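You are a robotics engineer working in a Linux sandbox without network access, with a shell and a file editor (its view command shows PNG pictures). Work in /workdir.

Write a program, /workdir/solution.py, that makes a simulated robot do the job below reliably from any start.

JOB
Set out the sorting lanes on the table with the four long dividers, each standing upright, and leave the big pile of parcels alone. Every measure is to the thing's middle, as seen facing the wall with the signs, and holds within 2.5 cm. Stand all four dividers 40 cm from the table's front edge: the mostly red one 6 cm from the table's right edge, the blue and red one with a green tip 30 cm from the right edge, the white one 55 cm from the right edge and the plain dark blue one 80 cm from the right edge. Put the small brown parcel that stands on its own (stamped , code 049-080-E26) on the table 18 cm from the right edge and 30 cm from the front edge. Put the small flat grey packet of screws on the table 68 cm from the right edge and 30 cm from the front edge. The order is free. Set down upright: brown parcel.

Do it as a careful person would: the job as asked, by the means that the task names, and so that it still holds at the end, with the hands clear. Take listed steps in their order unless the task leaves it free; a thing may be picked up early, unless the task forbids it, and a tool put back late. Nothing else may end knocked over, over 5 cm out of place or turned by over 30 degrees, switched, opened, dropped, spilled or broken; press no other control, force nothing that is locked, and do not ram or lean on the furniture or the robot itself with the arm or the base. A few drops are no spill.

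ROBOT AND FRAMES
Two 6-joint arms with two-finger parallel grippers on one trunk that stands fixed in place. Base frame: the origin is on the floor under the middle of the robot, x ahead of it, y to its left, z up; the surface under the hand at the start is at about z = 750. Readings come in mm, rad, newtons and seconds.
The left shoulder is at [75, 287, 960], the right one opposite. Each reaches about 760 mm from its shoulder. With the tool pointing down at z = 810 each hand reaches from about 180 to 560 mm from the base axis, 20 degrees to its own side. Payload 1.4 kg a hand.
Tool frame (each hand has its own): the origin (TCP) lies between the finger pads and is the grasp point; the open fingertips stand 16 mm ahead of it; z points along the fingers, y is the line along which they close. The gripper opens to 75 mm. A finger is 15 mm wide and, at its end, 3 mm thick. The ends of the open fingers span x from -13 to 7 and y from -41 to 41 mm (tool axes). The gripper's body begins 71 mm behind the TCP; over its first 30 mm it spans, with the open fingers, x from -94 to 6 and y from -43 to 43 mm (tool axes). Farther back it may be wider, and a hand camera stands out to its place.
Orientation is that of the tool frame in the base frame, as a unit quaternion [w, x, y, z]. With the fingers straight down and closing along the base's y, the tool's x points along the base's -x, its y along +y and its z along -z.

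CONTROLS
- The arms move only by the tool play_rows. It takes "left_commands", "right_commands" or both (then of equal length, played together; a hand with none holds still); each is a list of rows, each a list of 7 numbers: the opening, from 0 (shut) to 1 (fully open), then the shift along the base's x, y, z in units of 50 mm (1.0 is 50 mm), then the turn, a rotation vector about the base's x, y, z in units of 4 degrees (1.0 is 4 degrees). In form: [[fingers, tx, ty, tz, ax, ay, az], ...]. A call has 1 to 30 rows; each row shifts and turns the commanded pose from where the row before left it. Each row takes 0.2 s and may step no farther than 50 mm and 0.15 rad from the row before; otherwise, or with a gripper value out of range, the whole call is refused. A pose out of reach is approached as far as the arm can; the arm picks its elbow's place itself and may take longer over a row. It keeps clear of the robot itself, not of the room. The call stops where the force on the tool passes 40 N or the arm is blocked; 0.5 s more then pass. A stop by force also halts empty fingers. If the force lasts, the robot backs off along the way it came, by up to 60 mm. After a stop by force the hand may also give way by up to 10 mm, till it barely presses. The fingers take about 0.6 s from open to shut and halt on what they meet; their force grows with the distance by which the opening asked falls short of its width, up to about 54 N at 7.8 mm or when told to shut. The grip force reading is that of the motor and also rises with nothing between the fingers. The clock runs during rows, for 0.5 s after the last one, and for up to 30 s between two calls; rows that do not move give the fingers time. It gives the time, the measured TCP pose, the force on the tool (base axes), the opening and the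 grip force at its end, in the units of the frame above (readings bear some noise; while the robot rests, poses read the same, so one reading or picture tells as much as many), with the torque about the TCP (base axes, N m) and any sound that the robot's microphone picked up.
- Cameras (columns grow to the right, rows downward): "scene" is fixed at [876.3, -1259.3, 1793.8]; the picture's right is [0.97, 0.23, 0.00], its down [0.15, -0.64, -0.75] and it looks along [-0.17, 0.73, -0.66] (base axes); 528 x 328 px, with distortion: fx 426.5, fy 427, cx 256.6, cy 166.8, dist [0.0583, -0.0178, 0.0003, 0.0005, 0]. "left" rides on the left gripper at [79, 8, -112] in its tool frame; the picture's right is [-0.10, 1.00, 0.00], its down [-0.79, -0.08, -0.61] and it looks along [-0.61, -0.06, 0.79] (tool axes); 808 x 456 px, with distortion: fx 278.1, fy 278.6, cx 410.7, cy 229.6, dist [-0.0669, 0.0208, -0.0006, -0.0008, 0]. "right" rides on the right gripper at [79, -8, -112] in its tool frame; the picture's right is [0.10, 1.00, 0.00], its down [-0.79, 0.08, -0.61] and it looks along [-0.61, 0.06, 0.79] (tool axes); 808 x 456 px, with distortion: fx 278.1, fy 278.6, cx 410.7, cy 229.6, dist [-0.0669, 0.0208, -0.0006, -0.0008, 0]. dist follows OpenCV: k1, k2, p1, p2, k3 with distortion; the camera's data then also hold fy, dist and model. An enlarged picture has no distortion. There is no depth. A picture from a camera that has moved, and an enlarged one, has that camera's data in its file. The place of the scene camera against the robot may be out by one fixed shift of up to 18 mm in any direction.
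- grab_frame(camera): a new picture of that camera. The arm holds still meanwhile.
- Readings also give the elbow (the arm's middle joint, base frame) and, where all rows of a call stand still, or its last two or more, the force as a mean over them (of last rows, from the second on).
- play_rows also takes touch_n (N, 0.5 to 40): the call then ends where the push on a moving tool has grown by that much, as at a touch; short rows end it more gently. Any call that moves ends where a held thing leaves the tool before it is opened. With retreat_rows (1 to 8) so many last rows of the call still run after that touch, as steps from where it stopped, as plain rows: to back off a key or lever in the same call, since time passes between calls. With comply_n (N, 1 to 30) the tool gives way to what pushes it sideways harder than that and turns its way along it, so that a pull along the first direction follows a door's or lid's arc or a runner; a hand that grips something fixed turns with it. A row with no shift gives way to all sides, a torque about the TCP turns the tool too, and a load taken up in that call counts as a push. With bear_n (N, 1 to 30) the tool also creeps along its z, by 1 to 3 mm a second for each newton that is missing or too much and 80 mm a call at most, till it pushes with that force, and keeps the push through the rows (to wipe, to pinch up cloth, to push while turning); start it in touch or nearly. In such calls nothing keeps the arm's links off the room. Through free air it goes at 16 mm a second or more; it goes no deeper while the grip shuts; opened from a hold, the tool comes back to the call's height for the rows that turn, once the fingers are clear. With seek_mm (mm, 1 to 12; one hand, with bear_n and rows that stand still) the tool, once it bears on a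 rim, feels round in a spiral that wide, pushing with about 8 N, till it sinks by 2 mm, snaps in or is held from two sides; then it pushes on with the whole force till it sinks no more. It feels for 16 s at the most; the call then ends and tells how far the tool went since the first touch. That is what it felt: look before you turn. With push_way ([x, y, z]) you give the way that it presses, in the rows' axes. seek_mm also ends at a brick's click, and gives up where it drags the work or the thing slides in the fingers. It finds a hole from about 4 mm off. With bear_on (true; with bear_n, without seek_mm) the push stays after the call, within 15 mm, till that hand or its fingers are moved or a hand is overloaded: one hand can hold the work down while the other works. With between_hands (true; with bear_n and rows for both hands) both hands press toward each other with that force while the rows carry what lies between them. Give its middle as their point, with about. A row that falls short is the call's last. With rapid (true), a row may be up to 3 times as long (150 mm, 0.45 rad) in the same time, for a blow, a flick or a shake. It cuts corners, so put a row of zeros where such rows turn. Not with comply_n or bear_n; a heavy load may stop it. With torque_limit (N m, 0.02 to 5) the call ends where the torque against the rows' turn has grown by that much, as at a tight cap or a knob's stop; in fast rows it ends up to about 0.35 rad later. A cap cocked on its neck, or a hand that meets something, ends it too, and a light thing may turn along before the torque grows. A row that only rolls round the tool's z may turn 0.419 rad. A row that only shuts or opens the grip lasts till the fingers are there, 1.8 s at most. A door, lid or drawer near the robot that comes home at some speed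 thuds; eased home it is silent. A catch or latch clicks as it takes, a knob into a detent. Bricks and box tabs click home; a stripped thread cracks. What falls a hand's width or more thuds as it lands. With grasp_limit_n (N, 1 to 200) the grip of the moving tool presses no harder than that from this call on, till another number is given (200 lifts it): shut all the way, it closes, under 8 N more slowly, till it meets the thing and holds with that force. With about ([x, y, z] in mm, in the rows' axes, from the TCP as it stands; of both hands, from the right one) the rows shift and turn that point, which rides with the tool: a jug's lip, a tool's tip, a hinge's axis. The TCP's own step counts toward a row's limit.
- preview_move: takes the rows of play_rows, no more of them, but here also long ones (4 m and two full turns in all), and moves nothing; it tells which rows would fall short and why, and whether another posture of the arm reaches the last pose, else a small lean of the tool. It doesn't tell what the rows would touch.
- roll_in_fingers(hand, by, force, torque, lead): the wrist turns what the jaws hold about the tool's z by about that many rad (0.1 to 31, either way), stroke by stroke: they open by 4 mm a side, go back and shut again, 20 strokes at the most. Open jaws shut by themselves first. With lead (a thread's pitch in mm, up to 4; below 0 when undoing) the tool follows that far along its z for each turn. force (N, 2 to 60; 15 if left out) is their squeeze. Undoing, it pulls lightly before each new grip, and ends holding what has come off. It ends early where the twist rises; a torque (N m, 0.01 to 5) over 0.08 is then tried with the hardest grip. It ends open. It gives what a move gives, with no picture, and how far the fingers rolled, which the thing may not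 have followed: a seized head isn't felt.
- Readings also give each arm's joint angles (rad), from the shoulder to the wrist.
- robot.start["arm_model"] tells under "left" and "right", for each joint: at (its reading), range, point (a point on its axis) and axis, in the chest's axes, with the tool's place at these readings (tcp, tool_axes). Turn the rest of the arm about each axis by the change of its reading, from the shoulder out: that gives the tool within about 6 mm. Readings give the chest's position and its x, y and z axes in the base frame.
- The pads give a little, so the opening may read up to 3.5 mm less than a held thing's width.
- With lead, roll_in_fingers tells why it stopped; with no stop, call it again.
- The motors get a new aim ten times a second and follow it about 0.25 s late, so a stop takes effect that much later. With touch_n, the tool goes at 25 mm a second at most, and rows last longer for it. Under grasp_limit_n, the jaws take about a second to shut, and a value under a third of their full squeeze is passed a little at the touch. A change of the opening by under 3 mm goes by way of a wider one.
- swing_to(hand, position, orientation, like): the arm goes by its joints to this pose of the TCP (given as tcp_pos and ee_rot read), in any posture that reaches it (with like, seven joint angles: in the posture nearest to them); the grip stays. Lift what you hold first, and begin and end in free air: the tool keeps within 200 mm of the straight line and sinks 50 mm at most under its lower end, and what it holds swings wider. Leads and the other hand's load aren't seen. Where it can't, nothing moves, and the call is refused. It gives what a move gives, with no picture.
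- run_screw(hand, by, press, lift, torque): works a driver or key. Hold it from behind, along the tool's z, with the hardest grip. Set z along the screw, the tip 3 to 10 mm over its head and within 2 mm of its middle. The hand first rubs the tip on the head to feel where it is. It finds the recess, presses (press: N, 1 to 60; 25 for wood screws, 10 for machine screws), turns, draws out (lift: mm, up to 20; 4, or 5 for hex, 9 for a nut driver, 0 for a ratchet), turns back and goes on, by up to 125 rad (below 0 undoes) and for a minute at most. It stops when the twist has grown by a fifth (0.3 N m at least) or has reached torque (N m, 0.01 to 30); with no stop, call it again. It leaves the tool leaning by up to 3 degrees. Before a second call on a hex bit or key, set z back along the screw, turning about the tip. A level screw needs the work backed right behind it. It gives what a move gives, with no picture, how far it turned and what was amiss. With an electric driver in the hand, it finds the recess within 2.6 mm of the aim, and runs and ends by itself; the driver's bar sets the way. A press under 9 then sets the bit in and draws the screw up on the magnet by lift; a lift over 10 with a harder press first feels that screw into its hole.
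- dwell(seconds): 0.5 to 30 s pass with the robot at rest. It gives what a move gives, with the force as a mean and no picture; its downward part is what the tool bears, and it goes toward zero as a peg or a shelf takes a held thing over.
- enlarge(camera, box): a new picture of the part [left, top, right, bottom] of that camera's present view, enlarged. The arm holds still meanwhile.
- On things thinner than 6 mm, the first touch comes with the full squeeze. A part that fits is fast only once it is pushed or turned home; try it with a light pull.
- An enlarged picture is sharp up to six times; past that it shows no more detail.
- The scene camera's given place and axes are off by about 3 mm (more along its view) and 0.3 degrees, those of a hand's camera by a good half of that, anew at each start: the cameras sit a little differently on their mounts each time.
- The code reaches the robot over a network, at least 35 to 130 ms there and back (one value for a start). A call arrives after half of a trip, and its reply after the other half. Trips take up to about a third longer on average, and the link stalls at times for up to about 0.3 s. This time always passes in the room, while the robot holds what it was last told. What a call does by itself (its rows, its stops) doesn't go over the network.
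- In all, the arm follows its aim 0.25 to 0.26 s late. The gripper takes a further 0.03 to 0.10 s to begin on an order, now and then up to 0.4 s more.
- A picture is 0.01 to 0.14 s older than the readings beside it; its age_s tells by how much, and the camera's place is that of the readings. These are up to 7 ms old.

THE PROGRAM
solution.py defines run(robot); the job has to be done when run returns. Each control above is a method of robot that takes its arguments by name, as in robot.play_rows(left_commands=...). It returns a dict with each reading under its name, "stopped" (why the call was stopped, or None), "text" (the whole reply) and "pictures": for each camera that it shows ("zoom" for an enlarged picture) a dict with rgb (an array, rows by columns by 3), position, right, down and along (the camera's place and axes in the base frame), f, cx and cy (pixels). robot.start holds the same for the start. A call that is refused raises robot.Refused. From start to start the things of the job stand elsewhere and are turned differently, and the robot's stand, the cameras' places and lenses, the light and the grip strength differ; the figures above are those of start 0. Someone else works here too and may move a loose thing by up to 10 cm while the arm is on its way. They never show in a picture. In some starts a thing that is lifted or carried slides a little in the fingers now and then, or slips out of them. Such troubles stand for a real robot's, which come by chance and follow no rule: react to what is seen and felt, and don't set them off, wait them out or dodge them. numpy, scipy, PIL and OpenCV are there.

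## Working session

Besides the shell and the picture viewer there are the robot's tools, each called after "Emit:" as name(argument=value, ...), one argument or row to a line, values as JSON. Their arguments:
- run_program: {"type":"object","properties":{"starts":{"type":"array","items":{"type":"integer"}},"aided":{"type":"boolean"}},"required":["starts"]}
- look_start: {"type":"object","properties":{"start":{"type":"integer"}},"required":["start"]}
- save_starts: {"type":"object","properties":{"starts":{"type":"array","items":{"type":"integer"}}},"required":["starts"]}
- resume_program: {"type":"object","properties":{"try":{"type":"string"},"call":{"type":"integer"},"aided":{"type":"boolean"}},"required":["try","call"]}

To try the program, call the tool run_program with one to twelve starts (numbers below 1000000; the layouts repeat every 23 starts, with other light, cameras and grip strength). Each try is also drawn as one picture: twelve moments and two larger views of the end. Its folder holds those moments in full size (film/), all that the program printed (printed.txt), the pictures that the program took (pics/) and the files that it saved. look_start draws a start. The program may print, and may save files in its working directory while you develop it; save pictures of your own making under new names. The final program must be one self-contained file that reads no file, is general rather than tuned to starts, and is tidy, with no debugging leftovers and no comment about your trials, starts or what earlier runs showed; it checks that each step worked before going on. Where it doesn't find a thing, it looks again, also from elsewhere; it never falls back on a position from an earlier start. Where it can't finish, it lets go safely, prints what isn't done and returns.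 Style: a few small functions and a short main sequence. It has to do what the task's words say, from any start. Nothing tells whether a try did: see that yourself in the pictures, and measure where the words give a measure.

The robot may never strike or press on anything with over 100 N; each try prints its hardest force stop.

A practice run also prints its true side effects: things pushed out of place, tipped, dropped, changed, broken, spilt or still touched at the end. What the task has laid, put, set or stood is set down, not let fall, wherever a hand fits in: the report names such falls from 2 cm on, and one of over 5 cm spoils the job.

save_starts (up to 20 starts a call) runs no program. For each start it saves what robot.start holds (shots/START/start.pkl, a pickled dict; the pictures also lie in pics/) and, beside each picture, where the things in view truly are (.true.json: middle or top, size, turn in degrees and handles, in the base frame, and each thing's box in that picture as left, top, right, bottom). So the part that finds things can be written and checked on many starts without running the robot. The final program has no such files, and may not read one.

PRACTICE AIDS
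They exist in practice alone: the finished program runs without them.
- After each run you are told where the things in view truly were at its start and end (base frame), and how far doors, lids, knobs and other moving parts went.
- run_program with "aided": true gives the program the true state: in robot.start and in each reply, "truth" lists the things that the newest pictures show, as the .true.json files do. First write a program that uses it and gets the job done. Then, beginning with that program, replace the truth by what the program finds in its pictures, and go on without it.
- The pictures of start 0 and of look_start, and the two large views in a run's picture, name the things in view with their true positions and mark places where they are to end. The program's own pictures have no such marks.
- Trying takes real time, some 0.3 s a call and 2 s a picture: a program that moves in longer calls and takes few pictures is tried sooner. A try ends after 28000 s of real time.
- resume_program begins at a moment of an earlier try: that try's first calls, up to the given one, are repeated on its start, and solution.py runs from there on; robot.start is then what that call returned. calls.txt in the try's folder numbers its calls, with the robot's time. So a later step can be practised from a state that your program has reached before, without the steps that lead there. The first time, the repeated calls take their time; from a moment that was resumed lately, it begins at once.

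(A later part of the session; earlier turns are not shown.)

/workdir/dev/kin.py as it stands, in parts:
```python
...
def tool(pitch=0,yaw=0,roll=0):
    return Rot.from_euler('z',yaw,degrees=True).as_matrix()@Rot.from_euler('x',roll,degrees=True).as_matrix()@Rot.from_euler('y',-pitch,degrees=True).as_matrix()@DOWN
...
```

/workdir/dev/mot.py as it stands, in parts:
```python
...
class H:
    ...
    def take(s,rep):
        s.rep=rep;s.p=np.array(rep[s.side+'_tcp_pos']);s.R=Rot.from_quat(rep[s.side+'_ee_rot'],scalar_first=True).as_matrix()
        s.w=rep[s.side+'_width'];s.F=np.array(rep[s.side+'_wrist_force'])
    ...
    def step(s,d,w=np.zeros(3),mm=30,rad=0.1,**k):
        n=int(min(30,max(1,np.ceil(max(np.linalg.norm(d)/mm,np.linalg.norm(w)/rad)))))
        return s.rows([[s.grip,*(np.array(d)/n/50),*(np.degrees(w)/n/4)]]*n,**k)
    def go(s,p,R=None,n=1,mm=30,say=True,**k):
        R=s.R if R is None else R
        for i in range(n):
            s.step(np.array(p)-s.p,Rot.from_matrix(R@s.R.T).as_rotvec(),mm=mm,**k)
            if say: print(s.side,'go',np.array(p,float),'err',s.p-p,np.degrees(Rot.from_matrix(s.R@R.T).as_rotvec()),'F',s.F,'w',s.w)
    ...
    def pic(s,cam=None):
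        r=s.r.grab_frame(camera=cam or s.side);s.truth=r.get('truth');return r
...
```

```bash
cd /workdir; cat solution.py; cat dev/mot.py; cat dev/kin.py; ls runs | tail -8
```

```text
import sys; sys.path.insert(0,'/workdir/dev')
from mot import *
M=[(10,2),(10.2,3.6),(12,2),(8.4,2),(15,2),(11,3.6),(20,3.6),(9,2.6)]
def run(robot):
    s=int(__import__('os').getcwd().split('start')[-1])//23
    R=H(robot,'right');L=H(robot,'left')
    for k,(h,(x,y)) in enumerate(((R,(560,-332)),(R,(520,-139)),(L,(520,59)),(L,(560,401)))):
        a,b=M[(s//2)*4+(k+2*s)%4]
        h.go([x,y,880],tool(25),say=False); h.go([x,y,800],tool(25),n=2,say=False)
        out=[]
        def call(w):
            t=h.rep['clock']
            r=robot.play_rows(**{h.side+'_commands':[[w/75,0,0,0,0,0,0]]}); h.take(r)
            return h.w,r[h.side+'_gripper_force'],r['clock']-t,bool(r['stopped'])
        for i in range(10):
            call(75); p=call(a); q=call(b); out.append((p[0],*q))
        print((a,b),out[0][0],' '.join(f"{v[1]}/{v[2]:.0f}/{v[3]:.1f}{'!'*v[4]}" for v in out))
        h.grip=0.6;call(45); h.go([x,y,880],say=False)
        if y==-139: h.go([350,-300,950],say=False)
    L.go([350,100,950],tool(0),say=False)
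import numpy as np, pickle
from scipy.spatial.transform import Rotation as Rot
from kin import tool
np.set_printoptions(precision=1,suppress=True,linewidth=170)
class H:
    def __init__(s,robot,side):
        s.r=robot;s.side=side;s.grip=1.0;s.take(robot.start)
    def take(s,rep):
        s.rep=rep;s.p=np.array(rep[s.side+'_tcp_pos']);s.R=Rot.from_quat(rep[s.side+'_ee_rot'],scalar_first=True).as_matrix()
        s.w=rep[s.side+'_width'];s.F=np.array(rep[s.side+'_wrist_force'])
    def rows(s,rows,**k):
        rep=s.r.play_rows(**{s.side+'_commands':[list(map(float,r)) for r in rows]},**k);s.take(rep)
        if rep['stopped']: print('   STOP',rep['stopped'])
        return rep
    def step(s,d,w=np.zeros(3),mm=30,rad=0.1,**k):
        n=int(min(30,max(1,np.ceil(max(np.linalg.norm(d)/mm,np.linalg.norm(w)/rad)))))
        return s.rows([[s.grip,*(np.array(d)/n/50),*(np.degrees(w)/n/4)]]*n,**k)
    def go(s,p,R=None,n=1,mm=30,say=True,**k):
        R=s.R if R is None else R
        for i in range(n):
            s.step(np.array(p)-s.p,Rot.from_matrix(R@s.R.T).as_rotvec(),mm=mm,**k)
            if say: print(s.side,'go',np.array(p,float),'err',s.p-p,np.degrees(Rot.from_matrix(s.R@R.T).as_rotvec()),'F',s.F,'w',s.w)
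    def jaws(s,g,**k):
        s.grip=g;s.rows([[g,0,0,0,0,0,0]]*2,**k);print('jaws',s.w,s.rep[s.side+'_gripper_force'],s.p,s.F)
    def pic(s,cam=None):
        r=s.r.grab_frame(camera=cam or s.side);s.truth=r.get('truth');return r
def show(rep,name=''):
    for t in rep['truth']:
        if name in t['name'] and 'centre' in t: print('    ',t['name'],t['centre'],t['yaw'],t['tilt'],t['foot_top_z'])
import numpy as np, pickle
from scipy.spatial.transform import Rotation as Rot
J=[0,1,3,4,5,6]
class Arm:
    def __init__(s,start,side):
        m=start['arm_model'][side]
        s.at=np.array(m['at'])[J]; s.ax=np.array(m['axis'])[J]; s.ax/=np.linalg.norm(s.ax,axis=1)[:,None]
        s.pt=np.array(m['point'])[J]+start['chest position']; s.rng=np.array(m['range'])[J]
        s.tcp=np.array(m['tcp'])+start['chest position']; s.R0=np.array(m['tool_axes']).T
    def fk(s,q):
        R=np.eye(3);t=np.zeros(3);A=[];P=[]
        for a,p,d in zip(s.ax,s.pt,q-s.at):
            A.append(R@a);P.append(R@p+t)
            Ri=Rot.from_rotvec(a*d).as_matrix()
            t=t+R@(p-Ri@p);R=R@Ri
        return R@s.tcp+t,R@s.R0,np.array(A),np.array(P)
    def ik(s,p,R,q=None):
        q=s.at.copy() if q is None else q.copy()
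        for i in range(60):
            pp,RR,A,P=s.fk(q)
            e=np.r_[(p-pp)/200,Rot.from_matrix(R@RR.T).as_rotvec()]
            if np.linalg.norm(e)<1e-3: break
            Jm=np.vstack([np.cross(A,pp-P).T/200,A.T])
            dq=np.linalg.solve(Jm.T@Jm+1e-3*np.eye(6),Jm.T@e)
            q=np.clip(q+dq*min(1,0.4/np.abs(dq).max()),s.rng[:,0],s.rng[:,1])
        return q,np.linalg.norm(e)
DOWN=np.diag([-1.,1,-1])
def tool(pitch=0,yaw=0,roll=0):
    return Rot.from_euler('z',yaw,degrees=True).as_matrix()@Rot.from_euler('x',roll,degrees=True).as_matrix()@Rot.from_euler('y',-pitch,degrees=True).as_matrix()@DOWN
if __name__=='__main__':
    st=pickle.load(open('shots/0/start.pkl','rb'))
    a=Arm(st,'right')
    np.set_printoptions(precision=2,suppress=True,linewidth=150)
    print(a.fk(np.array([0,0,1.57,1.57,1.57,0]))[3])
    for pitch in (-20,0,15,30,45,60):
        print('pitch',pitch, tool(pitch)[:,2])
        for y in (-560,-500,-300,-100,0,100,200):
            ok=[x for x in range(100,850,10) if a.ik(np.array([x,y,800.]),tool(pitch))[1]<5e-3]
            print('  y',y,(ok[0],ok[-1]) if ok else None)
014_start46
014_start69
014_start92
015_start23
016_start0
016_start23
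016_start46
016_start69
```

```bash
cd /workdir; cat dev/cam.py dev/sheet.py; head -c 2500 runs/016_*/printed.txt
```

```text
import numpy as np, cv2, json, pickle, itertools
from scipy.spatial.transform import Rotation as Rot
def load(path):
    d=json.load(open(path[:-4]+'.json')); d['rgb']=cv2.imread(path)[:,:,::-1].copy()
    return {k:(np.array(v) if isinstance(v,list) else v) for k,v in d.items()}
def proj(p,P):
    R=np.array([p['right'],p['down'],p['along']]); c=(np.asarray(P,float)-p['position'])@R.T
    x=c[...,0]/c[...,2];y=c[...,1]/c[...,2]
    if 'dist' in p:
        k1,k2,p1,p2,k3=p['dist'];r=x*x+y*y;g=1+k1*r+k2*r*r
        x,y=x*g+2*p1*x*y+p2*(r+2*x*x),y*g+p1*(r+2*y*y)+2*p2*x*y
    return np.stack([x*p['f']+p['cx'],y*p.get('fy',p['f'])+p['cy']],-1)
def ray(p,uv):
    uv=np.asarray(uv,float).reshape(-1,1,2)
    K=np.array([[p['f'],0,p['cx']],[0,p.get('fy',p['f']),p['cy']],[0,0,1]])
    n=cv2.undistortPoints(uv,K,np.array(p.get('dist',np.zeros(5)),float)).reshape(-1,2)
    return np.c_[n,np.ones(len(n))]@np.array([p['right'],p['down'],p['along']])
def onz(p,uv,z):
    d=ray(p,uv); return p['position']+d*((z-p['position'][2])/d[:,2])[:,None]
def boxedges(c,h):
    V=np.array(list(itertools.product((-1,1),repeat=3)))
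    return [(c+V[i]*h,c+V[j]*h) for i in range(8) for j in range(i) if np.abs(V[i]-V[j]).sum()==2]
def draw(im,p,edges,col=(0,255,0),s=1):
    for a,b in edges:
        P=np.linspace(a,b,30); ok=((P-p['position'])@p['along'])>20
        if ok.sum()<2: continue
        uv=(proj(p,P[ok])+0.5)*s-0.5
        uv=uv[np.abs(uv).max(1)<5000]
        cv2.polylines(im,[np.round(uv*16).astype(np.int32)],False,col,1,cv2.LINE_AA,4)
def truth(s):
    th={}
    for c in ['scene','left','right']:
        for t in json.load(open(f'/workdir/shots/{s}/pics/000_{c}.true.json'))['things']:
            th[(t['name'],tuple(t.get('centre',t.get('top'))))]=t
    return list(th.values())
import sys,cv2,numpy as np
def sheet(files,out,cols=3,w=528,gamma=0.75):
    ims=[]
    for f in files:
        im=cv2.imread(f) if isinstance(f,str) else f
        im=cv2.resize(im,(w,int(round(im.shape[0]*w/im.shape[1]))),interpolation=cv2.INTER_AREA if im.shape[1]>w else cv2.INTER_CUBIC)
        im=(255*(im/255.)**gamma).astype('uint8')
        if isinstance(f,str): cv2.putText(im,f.split('/')[-1][:-4],(4,14),0,0.45,(0,255,255),1)
        ims.append(im)
    rows=[]
    for i in range(0,len(ims),cols):
        r=ims[i:i+cols]; h=max(a.shape[0] for a in r)
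        r=np.hstack([np.pad(a,((0,h-a.shape[0]),(0,0),(0,0))) for a in r])
        rows.append(np.pad(r,((0,0),(0,cols*w-r.shape[1]),(0,0))))
    cv2.imwrite(out,np.vstack(rows))
if __name__=='__main__':
    sheet(sys.argv[3:],'/workdir/v/a.png',int(sys.argv[1]),int(sys.argv[2]))
==> runs/016_start0/printed.txt <==
(10, 2) 10.1 3.9/54/0.8 4.3/11/0.8 4.3/9/1.0 4.3/9/1.0 4.3/9/0.8 3.5/12/1.7 3.9/12/1.0 3.9/8/1.0 3.9/9/1.0 3.9/8/1.0
(10.2, 3.6) 10.5 4.7/9/0.8 3.5/53/0.8 3.9/6/0.8 4.3/4/0.8 4.7/0/0.8 4.7/0/1.0 3.9/4/1.5 3.9/2/1.0 3.9/4/1.0 4.3/1/5.6
(12, 2) 12.5 3.5/10/1.7 3.5/8/1.7 3.5/8/1.0 3.5/13/1.0 3.5/13/1.0 3.5/8/1.7 3.5/7/0.8 3.1/8/1.6 3.1/9/1.0 3.1/7/1.9
(8.4, 2) 7.4 4.3/12/1.7 4.3/15/1.2 3.9/12/1.9 3.9/12/1.0 3.9/10/1.2 3.5/13/1.7 3.9/12/1.0 3.5/15/1.2 3.9/9/1.2 3.9/8/1.0

==> runs/016_start23/printed.txt <==
(12, 2) 11.8 3.8/53/0.8 3.7/13/1.4 3.6/13/1.5 3.6/11/1.0 3.6/13/1.0 3.5/14/1.5 3.6/10/0.8 3.4/14/1.6 3.4/11/1.7 3.5/11/0.8
(8.4, 2) 8.2 3.8/16/1.7 3.9/14/0.9 3.9/15/1.0 3.6/13/1.6 3.5/14/1.5 3.4/11/1.5 3.5/9/0.8 3.4/12/1.0 3.4/9/1.6 3.4/8/1.5
(10, 2) 9.6 3.5/16/1.1 3.5/12/1.7 3.6/13/0.9 3.4/13/1.3 3.4/8/1.5 3.3/9/1.7 3.2/12/1.0 3.3/8/1.6 3.3/7/1.8 3.2/8/1.7
(10.2, 3.6) 9.9 4.2/6/1.4! 4.1/8/1.0 4.1/4/1.7 4.0/4/1.6 4.0/4/1.0 3.9/5/1.7 3.9/6/1.0 3.9/6/1.0 4.0/4/1.0 4.1/2/5.6

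==> runs/016_start46/printed.txt <==
(15, 2) 14.4 3.8/17/1.6 3.8/16/1.5 3.4/14/1.7 3.4/13/1.0 3.4/14/1.9 3.4/14/1.5 3.4/14/1.7 3.4/14/1.7 3.4/11/1.8 3.4/11/1.0
(11, 3.6) 11.4 4.6/11/1.0 3.4/52/0.8 4.2/4/1.0 3.8/5/1.2! 3.8/5/0.8 3.8/6/0.9 3.8/7/0.8 4.6/0/1.0 4.2/2/5.6 3.8/5/1.3
(20, 3.6) 20.1 4.2/6/1.4! 4.2/4/1.0 3.8/4/1.7 4.6/0/1.7 4.6/0/1.8 4.2/0/1.0 3.8/2/1.0 3.8/2/0.8 3.4/4/1.0 3.4/4/1.0
(9, 2.6) 10.3 3.8/54/1.0 4.2/13/1.0 3.8/13/1.7 3.8/11/0.8 4.2/9/1.0 3.8/8/1.7 3.4/10/1.9 3.0/54/1.2 3.8/8/1.0 3.8/9/1.1

==> runs/016_start69/printed.txt <==
(20, 3.6) 20.4 4.8/10/1.0 4.0/6/1.4! 4.0/4/1.7 4.0/5/1.7 3.6/6/1.7 4.0/1/5.6 4.0/2/0.9 4.4/0/1.7 3.6/6/1.3! 4.4/0/1.6
(9, 2.6) 9.6 4.4/15/0.9 3.6/54/0.8 3.6/8/1.7 3.6/8/1.0 2.8/54/1.2 3.6/1/1.3! 3.2/10/1.0 3.6/6/1.1 3.2/9/0.9 3.2/8/1.0
(15, 2) 15.2 3.6/15/1.2 3.6/12/1.6 3.6/11/1.0 3.6/8/1.0 3.6/10/1.0 3.6/9/1.7 3.2/12/0.9 3.2/8/1.7 3.2/7/0.8 3.2/7/1.0
(11, 3.6) 10.8 4.0/6/1.4! 3.6/53/1.4 4.0/6/1.7 4.0/6/0.9 4.0/2/0.8 4.0/4/1.0 4.0/6/1.5 3.6/6/1.6 4.0/2/5.5 4.0/3/0.8
```

```bash
cd /workdir; cat > solution.py <<'EOF'
import sys; sys.path.insert(0,'/workdir/dev')
from mot import *
M=[(12,4.4,200),(12,5.0,200),(12,4.4,12),(30,4.4,7),(12,5.4,200),(12,5.0,12)]
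def run(robot):
    s=int(__import__('os').getcwd().split('start')[-1])//23
    a,b,lim=M[s%len(M)]
    f=open('log.txt','w'); rng=np.random.default_rng(s)
    R=H(robot,'right');L=H(robot,'left')
    for k,(h,(x,y)) in enumerate(((R,(560,-332)),(R,(520,-139)),(L,(520,59)),(L,(560,401)))):
        h.go([x,y,880],tool(25),say=False); h.go([x,y,800],tool(25),n=2,say=False)
        out=[]
        def call(w,**k):
            t=h.rep['clock']
            r=robot.play_rows(**{h.side+'_commands':[[w/75,0,0,0,0,0,0]]},**k); h.take(r)
            return h.w,r[h.side+'_gripper_force'],r['clock']-t,bool(r['stopped'])
        for i in range(10):
            p=call(a+rng.uniform(-1,1),grasp_limit_n=lim); q=call(b); out.append((p[0],*q))
        print((a,b,lim),' '.join(f"{v[0]:.1f}>{v[1]}/{v[2]:.0f}/{v[3]:.1f}{'!'*v[4]}" for v in out),file=f,flush=True)
        h.grip=0.6;call(45); h.go([x,y,880],say=False)
        if y==-139: h.go([350,-300,950],say=False)
    L.go([350,100,950],tool(0),say=False)
EOF
```

```text
(no output)
```

Emit:
run_program(
  starts=[0,23,46,69,92,115],
  aided=true,
)

```text
start 0: the program ran to its end; ended at 118 s after 102 calls; force stops 0; side effects: divider broken; divider broken; picture: runs/017_start0/film.png
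truly, at the start (base frame, mm): divider middle [685.0, -332.0, 786.0], turned -90.0 degrees; sorting table top [795.0, -50.0, 750.0], turned -90.0 degrees; parcel middle [350.0, -260.0, 790.0], turned 0.0 degrees; green-tipped divider middle [632.0, -135.0, 786.0], turned -90.0 degrees; divider middle [633.0, 59.0, 786.0], turned -90.0 degrees; screw packet middle [311.0, 254.0, 758.0], turned -10.0 degrees; divider middle [658.0, 401.0, 786.0], turned -90.0 degrees
truly, at the end (base frame, mm): divider middle [685.0, -333.0, 786.0], turned -90.0 degrees; sorting table top [795.0, -50.0, 750.0], turned -90.0 degrees; parcel middle [350.0, -260.0, 790.0], turned 0.0 degrees; green-tipped divider middle [632.0, -145.0, 786.0], turned -90.0 degrees; divider middle [635.0, 61.0, 786.0], turned -91.0 degrees; screw packet middle [311.0, 254.0, 758.0], turned -10.0 degrees; divider middle [659.0, 399.0, 786.0], turned -90.0 degrees

start 23: the program ran to its end; ended at 121 s after 102 calls; force stops 0; side effects: divider broken; divider broken; divider broken; picture: runs/017_start23/film.png
truly, at the start (base frame, mm): divider middle [685.0, -332.0, 786.0], turned -90.0 degrees; sorting table top [795.0, -50.0, 750.0], turned -90.0 degrees; parcel middle [350.0, -260.0, 790.0], turned 0.0 degrees; green-tipped divider middle [632.0, -135.0, 786.0], turned -90.0 degrees; divider middle [633.0, 59.0, 786.0], turned -90.0 degrees; screw packet middle [311.0, 254.0, 758.0], turned -10.0 degrees; divider middle [658.0, 401.0, 786.0], turned -90.0 degrees
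truly, at the end (base frame, mm): divider middle [685.0, -334.0, 786.0], turned -90.0 degrees; sorting table top [795.0, -50.0, 750.0], turned -90.0 degrees; parcel middle [350.0, -260.0, 790.0], turned 0.0 degrees; green-tipped divider middle [632.0, -143.0, 786.0], turned -89.0 degrees; divider middle [634.0, 59.0, 786.0], turned -90.0 degrees; screw packet middle [311.0, 254.0, 758.0], turned -10.0 degrees; divider middle [658.0, 397.0, 786.0], turned -90.0 degrees

start 46: the program ran to its end; ended at 137 s after 102 calls; force stops 0; side effects: divider broken; divider broken; divider broken; divider broken; picture: runs/017_start46/film.png
truly, at the start (base frame, mm): divider middle [685.0, -332.0, 786.0], turned -90.0 degrees; sorting table top [795.0, -50.0, 750.0], turned -90.0 degrees; parcel middle [350.0, -260.0, 790.0], turned 0.0 degrees; green-tipped divider middle [632.0, -135.0, 786.0], turned -90.0 degrees; divider middle [633.0, 59.0, 786.0], turned -90.0 degrees; screw packet middle [311.0, 254.0, 758.0], turned -10.0 degrees; divider middle [658.0, 401.0, 786.0], turned -90.0 degrees
truly, at the end (base frame, mm): divider middle [685.0, -333.0, 786.0], turned -90.0 degrees; sorting table top [795.0, -50.0, 750.0], turned -90.0 degrees; parcel middle [350.0, -260.0, 790.0], turned 0.0 degrees; green-tipped divider middle [632.0, -144.0, 786.0], turned -89.0 degrees; divider middle [635.0, 60.0, 786.0], turned -90.0 degrees; screw packet middle [311.0, 254.0, 758.0], turned -10.0 degrees; divider middle [659.0, 398.0, 786.0], turned -90.0 degrees

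start 69: the program ran to its end; ended at 184 s after 102 calls; force stops 0; side effects: divider broken; divider broken; divider broken; divider broken; picture: runs/017_start69/film.png
truly, at the start (base frame, mm): divider middle [685.0, -332.0, 786.0], turned -90.0 degrees; sorting table top [795.0, -50.0, 750.0], turned -90.0 degrees; parcel middle [350.0, -260.0, 790.0], turned 0.0 degrees; green-tipped divider middle [632.0, -135.0, 786.0], turned -90.0 degrees; divider middle [633.0, 59.0, 786.0], turned -90.0 degrees; screw packet middle [311.0, 254.0, 758.0], turned -10.0 degrees; divider middle [658.0, 401.0, 786.0], turned -90.0 degrees
truly, at the end (base frame, mm): divider middle [685.0, -333.0, 786.0], turned -90.0 degrees; sorting table top [795.0, -50.0, 750.0], turned -90.0 degrees; parcel middle [350.0, -260.0, 790.0], turned 0.0 degrees; green-tipped divider middle [632.0, -146.0, 786.0], turned -89.0 degrees; divider middle [637.0, 61.0, 786.0], turned -90.0 degrees; screw packet middle [311.0, 254.0, 758.0], turned -10.0 degrees; divider middle [661.0, 400.0, 786.0], turned -91.0 degrees

start 92: the program ran to its end; ended at 122 s after 102 calls; force stops 0; side effects: divider broken; picture: runs/017_start92/film.png
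truly, at the start (base frame, mm): divider middle [685.0, -332.0, 786.0], turned -90.0 degrees; sorting table top [795.0, -50.0, 750.0], turned -90.0 degrees; parcel middle [350.0, -260.0, 790.0], turned 0.0 degrees; green-tipped divider middle [632.0, -135.0, 786.0], turned -90.0 degrees; divider middle [633.0, 59.0, 786.0], turned -90.0 degrees; screw packet middle [311.0, 254.0, 758.0], turned -10.0 degrees; divider middle [658.0, 401.0, 786.0], turned -90.0 degrees
truly, at the end (base frame, mm): divider middle [685.0, -333.0, 786.0], turned -90.0 degrees; sorting table top [795.0, -50.0, 750.0], turned -90.0 degrees; parcel middle [350.0, -260.0, 790.0], turned 0.0 degrees; green-tipped divider middle [632.0, -146.0, 786.0], turned -89.0 degrees; divider middle [633.0, 59.0, 786.0], turned -90.0 degrees; screw packet middle [311.0, 254.0, 758.0], turned -10.0 degrees; divider middle [659.0, 401.0, 786.0], turned -90.0 degrees

start 115: the program ran to its end; ended at 145 s after 102 calls; force stops 0; side effects: divider broken; divider broken; picture: runs/017_start115/film.png
truly, at the start (base frame, mm): divider middle [685.0, -332.0, 786.0], turned -90.0 degrees; sorting table top [795.0, -50.0, 750.0], turned -90.0 degrees; parcel middle [350.0, -260.0, 790.0], turned 0.0 degrees; green-tipped divider middle [632.0, -135.0, 786.0], turned -90.0 degrees; divider middle [633.0, 59.0, 786.0], turned -90.0 degrees; screw packet middle [311.0, 254.0, 758.0], turned -10.0 degrees; divider middle [658.0, 401.0, 786.0], turned -90.0 degrees
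truly, at the end (base frame, mm): divider middle [684.0, -334.0, 786.0], turned -90.0 degrees; sorting table top [795.0, -50.0, 750.0], turned -90.0 degrees; parcel middle [350.0, -260.0, 790.0], turned 0.0 degrees; green-tipped divider middle [632.0, -146.0, 786.0], turned -90.0 degrees; divider middle [636.0, 58.0, 786.0], turned -91.0 degrees; screw packet middle [311.0, 254.0, 758.0], turned -10.0 degrees; divider middle [659.0, 398.0, 786.0], turned -90.0 degrees
```

```bash
cd /workdir; for s in 0 23 46 69 92 115; do echo == $s; cat runs/017_start$s/log.txt; done
```

```text
== 0
(12, 4.4, 200) 12.5>4.7/1/1.2! 11.7>5.5/0/1.0 11.3>5.1/1/5.7 10.9>4.7/4/1.0 12.5>4.3/3/1.7 13.3>4.7/0/1.0 12.5>5.1/0/0.9 12.1>4.3/1/1.0 12.5>5.1/0/1.0 12.9>4.3/4/1.0
(12, 4.4, 200) 12.5>4.7/0/1.7 10.5>5.1/0/0.8 13.3>4.7/1/1.0 11.7>5.1/0/1.0 12.1>4.7/1/1.0 11.3>5.1/0/1.0 12.9>4.7/2/1.0 12.5>5.1/0/0.8 12.1>4.3/3/0.8 11.3>4.7/0/0.8
(12, 4.4, 200) 11.3>5.1/3/1.0 10.9>4.7/5/0.9 12.9>4.7/6/1.0 12.9>4.7/6/1.0 11.7>4.7/6/1.0 11.7>4.7/6/1.0 12.9>4.7/6/1.0 12.9>4.7/7/1.0 12.9>4.7/7/1.0 12.9>4.7/7/1.0
(12, 4.4, 200) 12.9>4.7/6/0.8 11.7>5.1/7/1.1 10.9>5.1/6/1.0 12.9>5.1/5/1.0 12.1>5.1/6/0.8 12.1>5.1/7/1.0 12.1>5.1/6/1.0 12.9>5.1/5/1.0 12.9>5.1/5/1.0 12.1>5.1/5/1.0
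== 23
(12, 5.0, 200) 11.8>4.8/1/1.8 12.8>5.5/0/1.0 11.5>5.1/0/0.9 13.1>4.7/3/0.8 11.7>5.5/0/1.0 11.5>5.1/1/0.9 13.1>4.6/2/1.0 11.6>5.2/0/0.9 12.2>4.8/2/1.0 10.8>5.0/1/0.8
(12, 5.0, 200) 13.0>6.0/0/0.8 12.0>5.9/0/1.0 11.9>5.9/0/0.9 12.9>5.7/0/1.0 11.7>5.5/0/1.0 11.5>5.2/1/0.8 11.2>5.0/3/0.9 12.0>5.9/0/0.8 10.9>5.8/0/0.9 11.8>5.6/0/1.0
(12, 5.0, 200) 12.2>5.1/4/0.9 11.1>4.9/4/1.0 11.9>4.7/0/1.7 12.7>5.4/0/0.8 12.4>5.1/1/1.0 12.1>4.8/3/0.9 11.8>5.9/0/1.3 11.9>5.8/0/0.8 11.8>5.4/0/1.6 13.4>5.0/2/1.0
(12, 5.0, 200) 12.0>4.9/1/1.7 10.9>5.1/2/0.9 12.1>4.9/4/1.0 12.9>4.6/2/1.6 12.6>5.3/0/5.5 13.3>5.0/2/0.8 11.0>5.2/1/0.9 12.2>4.9/3/0.8 11.9>5.7/0/1.0 10.7>5.5/0/5.6
== 46
(12, 4.4, 12) 12.2>4.9/5/1.2 11.8>4.9/6/1.2 12.9>4.2/48/1.2 11.8>4.6/4/1.3 12.5>4.6/1/1.5 12.5>4.6/5/1.0 11.4>4.6/0/1.5 10.6>5.3/0/1.0 11.4>4.6/0/1.5 12.5>4.6/7/1.0
(12, 4.4, 12) 17.5>4.9/1/1.7 10.6>5.7/0/0.8 11.8>4.6/7/1.4! 12.5>3.4/51/1.5 12.2>4.2/3/1.4 12.2>4.2/2/1.5 13.3>4.6/0/1.2 12.5>4.2/4/1.0 12.2>4.2/2/1.3 11.0>6.5/0/0.8
(12, 4.4, 12) 12.2>6.5/0/1.5 12.2>4.6/1/1.5 12.5>4.6/2/1.4 12.5>4.2/1/1.5 11.4>3.4/49/1.8 12.5>4.2/2/1.9 12.2>4.2/1/1.2 12.2>4.2/2/1.5 11.0>4.2/0/1.7 11.0>4.2/6/1.8
(12, 4.4, 12) 11.8>4.6/5/1.6 13.3>4.2/3/1.5 12.2>4.6/2/1.5 12.5>4.6/1/1.5 12.5>4.6/2/1.5 11.4>4.2/5/1.5 12.2>4.6/1/1.7 12.5>4.6/1/1.5 12.5>4.9/0/1.2 11.8>4.2/5/1.1
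== 69
(30, 4.4, 7) 30.0>4.8/1/2.5! 29.6>5.2/0/2.2 30.4>4.4/2/2.7 30.4>4.4/1/2.7 29.6>4.0/3/2.6 30.4>4.0/4/2.7 30.4>4.0/3/2.7 29.2>4.4/2/3.3 30.4>4.0/2/2.9 29.2>4.4/1/5.6
(30, 4.4, 7) 28.8>4.8/0/3.1 29.6>5.2/0/2.1 30.4>4.4/2/2.8 30.4>4.4/2/2.9 30.4>4.4/1/2.7 30.4>5.6/0/2.1 29.6>5.6/0/2.2 30.4>4.4/4/2.7 30.4>4.4/4/2.9 29.2>4.8/0/2.1
(30, 4.4, 7) 30.0>6.8/0/3.0 30.8>4.0/4/2.1 29.2>4.0/4/2.8 29.2>4.4/1/2.2 30.4>4.8/0/3.1 30.0>5.6/0/2.2 29.6>5.2/0/2.8 30.4>4.0/2/2.7 28.8>6.0/0/2.0 30.0>6.0/0/2.6
(30, 4.4, 7) 28.8>5.6/0/2.7 29.2>4.8/3/2.1 30.0>5.6/0/2.2 30.8>4.4/1/2.7 29.2>4.4/2/2.6 30.4>4.4/2/2.6 29.2>4.4/2/2.7 30.4>4.4/2/2.7 30.4>4.4/4/2.8 29.2>4.4/2/2.4
== 92
(12, 5.4, 200) 13.3>6.1/0/1.1 12.2>5.1/3/1.0 12.9>6.1/0/1.0 11.2>5.4/1/1.1 12.2>5.1/3/0.8 12.2>6.1/0/1.0 12.2>5.1/3/1.0 10.9>5.1/1/1.0 13.3>5.1/3/1.0 11.9>6.1/0/1.1
(12, 5.4, 200) 13.3>6.1/0/0.8 12.2>6.5/0/1.0 11.6>5.1/2/1.0 12.2>6.5/0/0.8 13.3>4.8/2/0.8 11.9>5.8/0/1.1 12.9>5.8/0/1.0 12.9>5.4/0/1.0 11.6>5.1/1/0.8 12.2>6.5/0/1.1
(12, 5.4, 200) 12.2>4.8/0/1.8 12.9>5.8/1/5.6 11.9>5.4/0/1.4 11.6>5.4/1/1.1 12.6>5.1/1/1.1 12.2>6.1/0/1.0 12.2>6.5/0/1.0 13.3>4.8/1/1.0 11.9>5.8/1/1.0 11.9>5.4/0/1.0
(12, 5.4, 200) 11.6>5.4/1/1.0 12.6>5.4/2/1.0 12.6>5.4/3/1.1 12.6>5.4/2/1.0 11.2>5.4/4/0.8 12.2>5.4/3/0.9 12.2>5.1/4/1.1 12.2>5.1/4/1.0 12.2>5.1/5/1.4 11.2>5.1/4/1.1
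== 115
(12, 5.0, 12) 15.2>5.2/1/1.9 12.0>5.2/3/1.0 12.0>5.2/1/1.5 11.2>6.4/0/1.0 11.2>5.6/0/1.8 11.6>4.8/0/1.9 12.0>4.8/1/1.6 10.8>4.8/1/1.6 10.8>5.6/0/1.1 12.8>4.8/0/1.6
(12, 5.0, 12) 14.4>6.8/0/1.0 11.6>5.2/2/1.5 12.0>4.8/3/1.1 12.8>4.8/4/1.1 12.8>5.2/0/1.7 13.2>5.2/0/1.1 12.0>5.2/0/1.6 12.0>5.2/0/1.5 12.0>4.8/2/1.6 10.8>6.0/0/1.0
(12, 5.0, 12) 12.0>5.2/0/1.4 11.2>5.6/0/1.6 12.4>4.8/0/1.3 10.8>4.4/2/1.3 12.4>4.4/1/1.6 12.4>4.8/1/1.2 12.0>4.8/3/1.6 12.8>5.6/0/1.1 12.8>5.2/1/1.7 11.2>4.4/0/1.8
(12, 5.0, 12) 14.4>4.8/0/2.0 10.8>5.2/0/1.6 12.0>4.8/1/1.6 12.0>4.8/2/1.5 11.6>5.2/1/1.7 12.0>4.8/1/1.5 12.8>4.8/3/1.5 11.6>4.8/2/1.7 12.0>5.2/0/1.6 12.4>4.8/1/1.7
```

```bash
cd /workdir; cat > solution.py <<'EOF'
import sys; sys.path.insert(0,'/workdir/dev')
from mot import *
def run(robot):
    s=int(__import__('os').getcwd().split('start')[-1])//23
    gap=[7,9,6.2][s%3]
    f=open('log.txt','w')
    R=H(robot,'right')
    def tr(tag):
        t=[t for t in R.pic('scene')['truth'] if t['name']=='divider' and t['centre'][1]<-250]
        yaw=np.degrees(np.arctan2(-R.R[0,1],R.R[1,1]))
        print(tag,'hand',R.p,round(yaw,1),'w',R.w,R.rep['right_gripper_force'],'div',[(x['centre'],x['yaw'],x['tilt']) for x in t],file=f,flush=True)
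    h=R
    h.go([560,-332,880],tool(25),say=False); h.go([560,-332,790],tool(25),n=2,say=False)
    tr('down')
    for w in (15,gap):
        h.grip=w/75; h.step([0,0,0]); tr('close')
    h.pic()
    z=lambda a:np.array([0,0,np.radians(a)])
    for i in range(4): h.step([0,0,0],z(-2)); tr('twist')
    h.pic()
    h.step([-50,-50,0],mm=10); tr('diag')
    h.step([-50,-50,0],mm=10); tr('diag')
    h.step([-50,0,0],z(-1),mm=10); tr('x tw')
    h.step([50,0,0],z(-1),mm=10); tr('x tw')
    h.step([50,0,0],mm=10); tr('x')
    for i in range(6): h.step([0,0,0],z(3)); tr('twist')
    h.step([-50,20,0],mm=10); tr('diag')
    h.step([50,20,0],mm=10); tr('diag')
    h.pic()
    h.grip=0.6;h.step([0,0,0]); tr('open'); h.go(h.p+[0,0,90],say=False)
EOF
```

```text
(no output)
```

Emit:
run_program(
  starts=[0,23,46],
  aided=true,
)

```text
start 0: the program ran to its end; ended at 33 s after 48 calls; force stops 0; side effects: none; picture: runs/018_start0/film.png
truly, at the start (base frame, mm): divider middle [685.0, -332.0, 786.0], turned -90.0 degrees; sorting table top [795.0, -50.0, 750.0], turned -90.0 degrees; parcel middle [350.0, -260.0, 790.0], turned 0.0 degrees; green-tipped divider middle [632.0, -135.0, 786.0], turned -90.0 degrees; divider middle [633.0, 59.0, 786.0], turned -90.0 degrees; screw packet middle [311.0, 254.0, 758.0], turned -10.0 degrees; divider middle [658.0, 401.0, 786.0], turned -90.0 degrees
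truly, at the end (base frame, mm): divider middle [671.0, -343.0, 786.0], turned -84.0 degrees; sorting table top [795.0, -50.0, 750.0], turned -90.0 degrees; parcel middle [350.0, -260.0, 790.0], turned 0.0 degrees; green-tipped divider middle [632.0, -135.0, 786.0], turned -90.0 degrees; divider middle [633.0, 59.0, 786.0], turned -90.0 degrees; screw packet middle [311.0, 254.0, 758.0], turned -10.0 degrees; divider middle [658.0, 401.0, 786.0], turned -90.0 degrees
   STOP stopped in row 5 (right hand): the held thing left the tool; the commanded pose is now the measured one

start 23: the program ran to its end; ended at 33 s after 48 calls; force stops 0; side effects: none; picture: runs/018_start23/film.png
truly, at the start (base frame, mm): divider middle [685.0, -332.0, 786.0], turned -90.0 degrees; sorting table top [795.0, -50.0, 750.0], turned -90.0 degrees; parcel middle [350.0, -260.0, 790.0], turned 0.0 degrees; green-tipped divider middle [632.0, -135.0, 786.0], turned -90.0 degrees; divider middle [633.0, 59.0, 786.0], turned -90.0 degrees; screw packet middle [311.0, 254.0, 758.0], turned -10.0 degrees; divider middle [658.0, 401.0, 786.0], turned -90.0 degrees
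truly, at the end (base frame, mm): divider middle [629.0, -393.0, 786.0], turned -90.0 degrees; sorting table top [795.0, -50.0, 750.0], turned -90.0 degrees; parcel middle [352.0, -256.0, 790.0], turned -2.0 degrees; green-tipped divider middle [632.0, -135.0, 786.0], turned -90.0 degrees; divider middle [633.0, 59.0, 786.0], turned -90.0 degrees; screw packet middle [311.0, 254.0, 758.0], turned -10.0 degrees; divider middle [658.0, 401.0, 786.0], turned -90.0 degrees

start 46: the program ran to its end; ended at 32 s after 48 calls; force stops 0; side effects: none; picture: runs/018_start46/film.png
truly, at the start (base frame, mm): divider middle [685.0, -332.0, 786.0], turned -90.0 degrees; sorting table top [795.0, -50.0, 750.0], turned -90.0 degrees; parcel middle [350.0, -260.0, 790.0], turned 0.0 degrees; green-tipped divider middle [632.0, -135.0, 786.0], turned -90.0 degrees; divider middle [633.0, 59.0, 786.0], turned -90.0 degrees; screw packet middle [311.0, 254.0, 758.0], turned -10.0 degrees; divider middle [658.0, 401.0, 786.0], turned -90.0 degrees
truly, at the end (base frame, mm): divider middle [676.0, -338.0, 786.0], turned -82.0 degrees; sorting table top [795.0, -50.0, 750.0], turned -90.0 degrees; parcel middle [350.0, -260.0, 790.0], turned 0.0 degrees; green-tipped divider middle [632.0, -135.0, 786.0], turned -90.0 degrees; divider middle [633.0, 59.0, 786.0], turned -90.0 degrees; screw packet middle [311.0, 254.0, 758.0], turned -10.0 degrees; divider middle [658.0, 401.0, 786.0], turned -90.0 degrees
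   STOP stopped in row 5 (right hand): the held thing left the tool; the commanded pose is now the measured one
```

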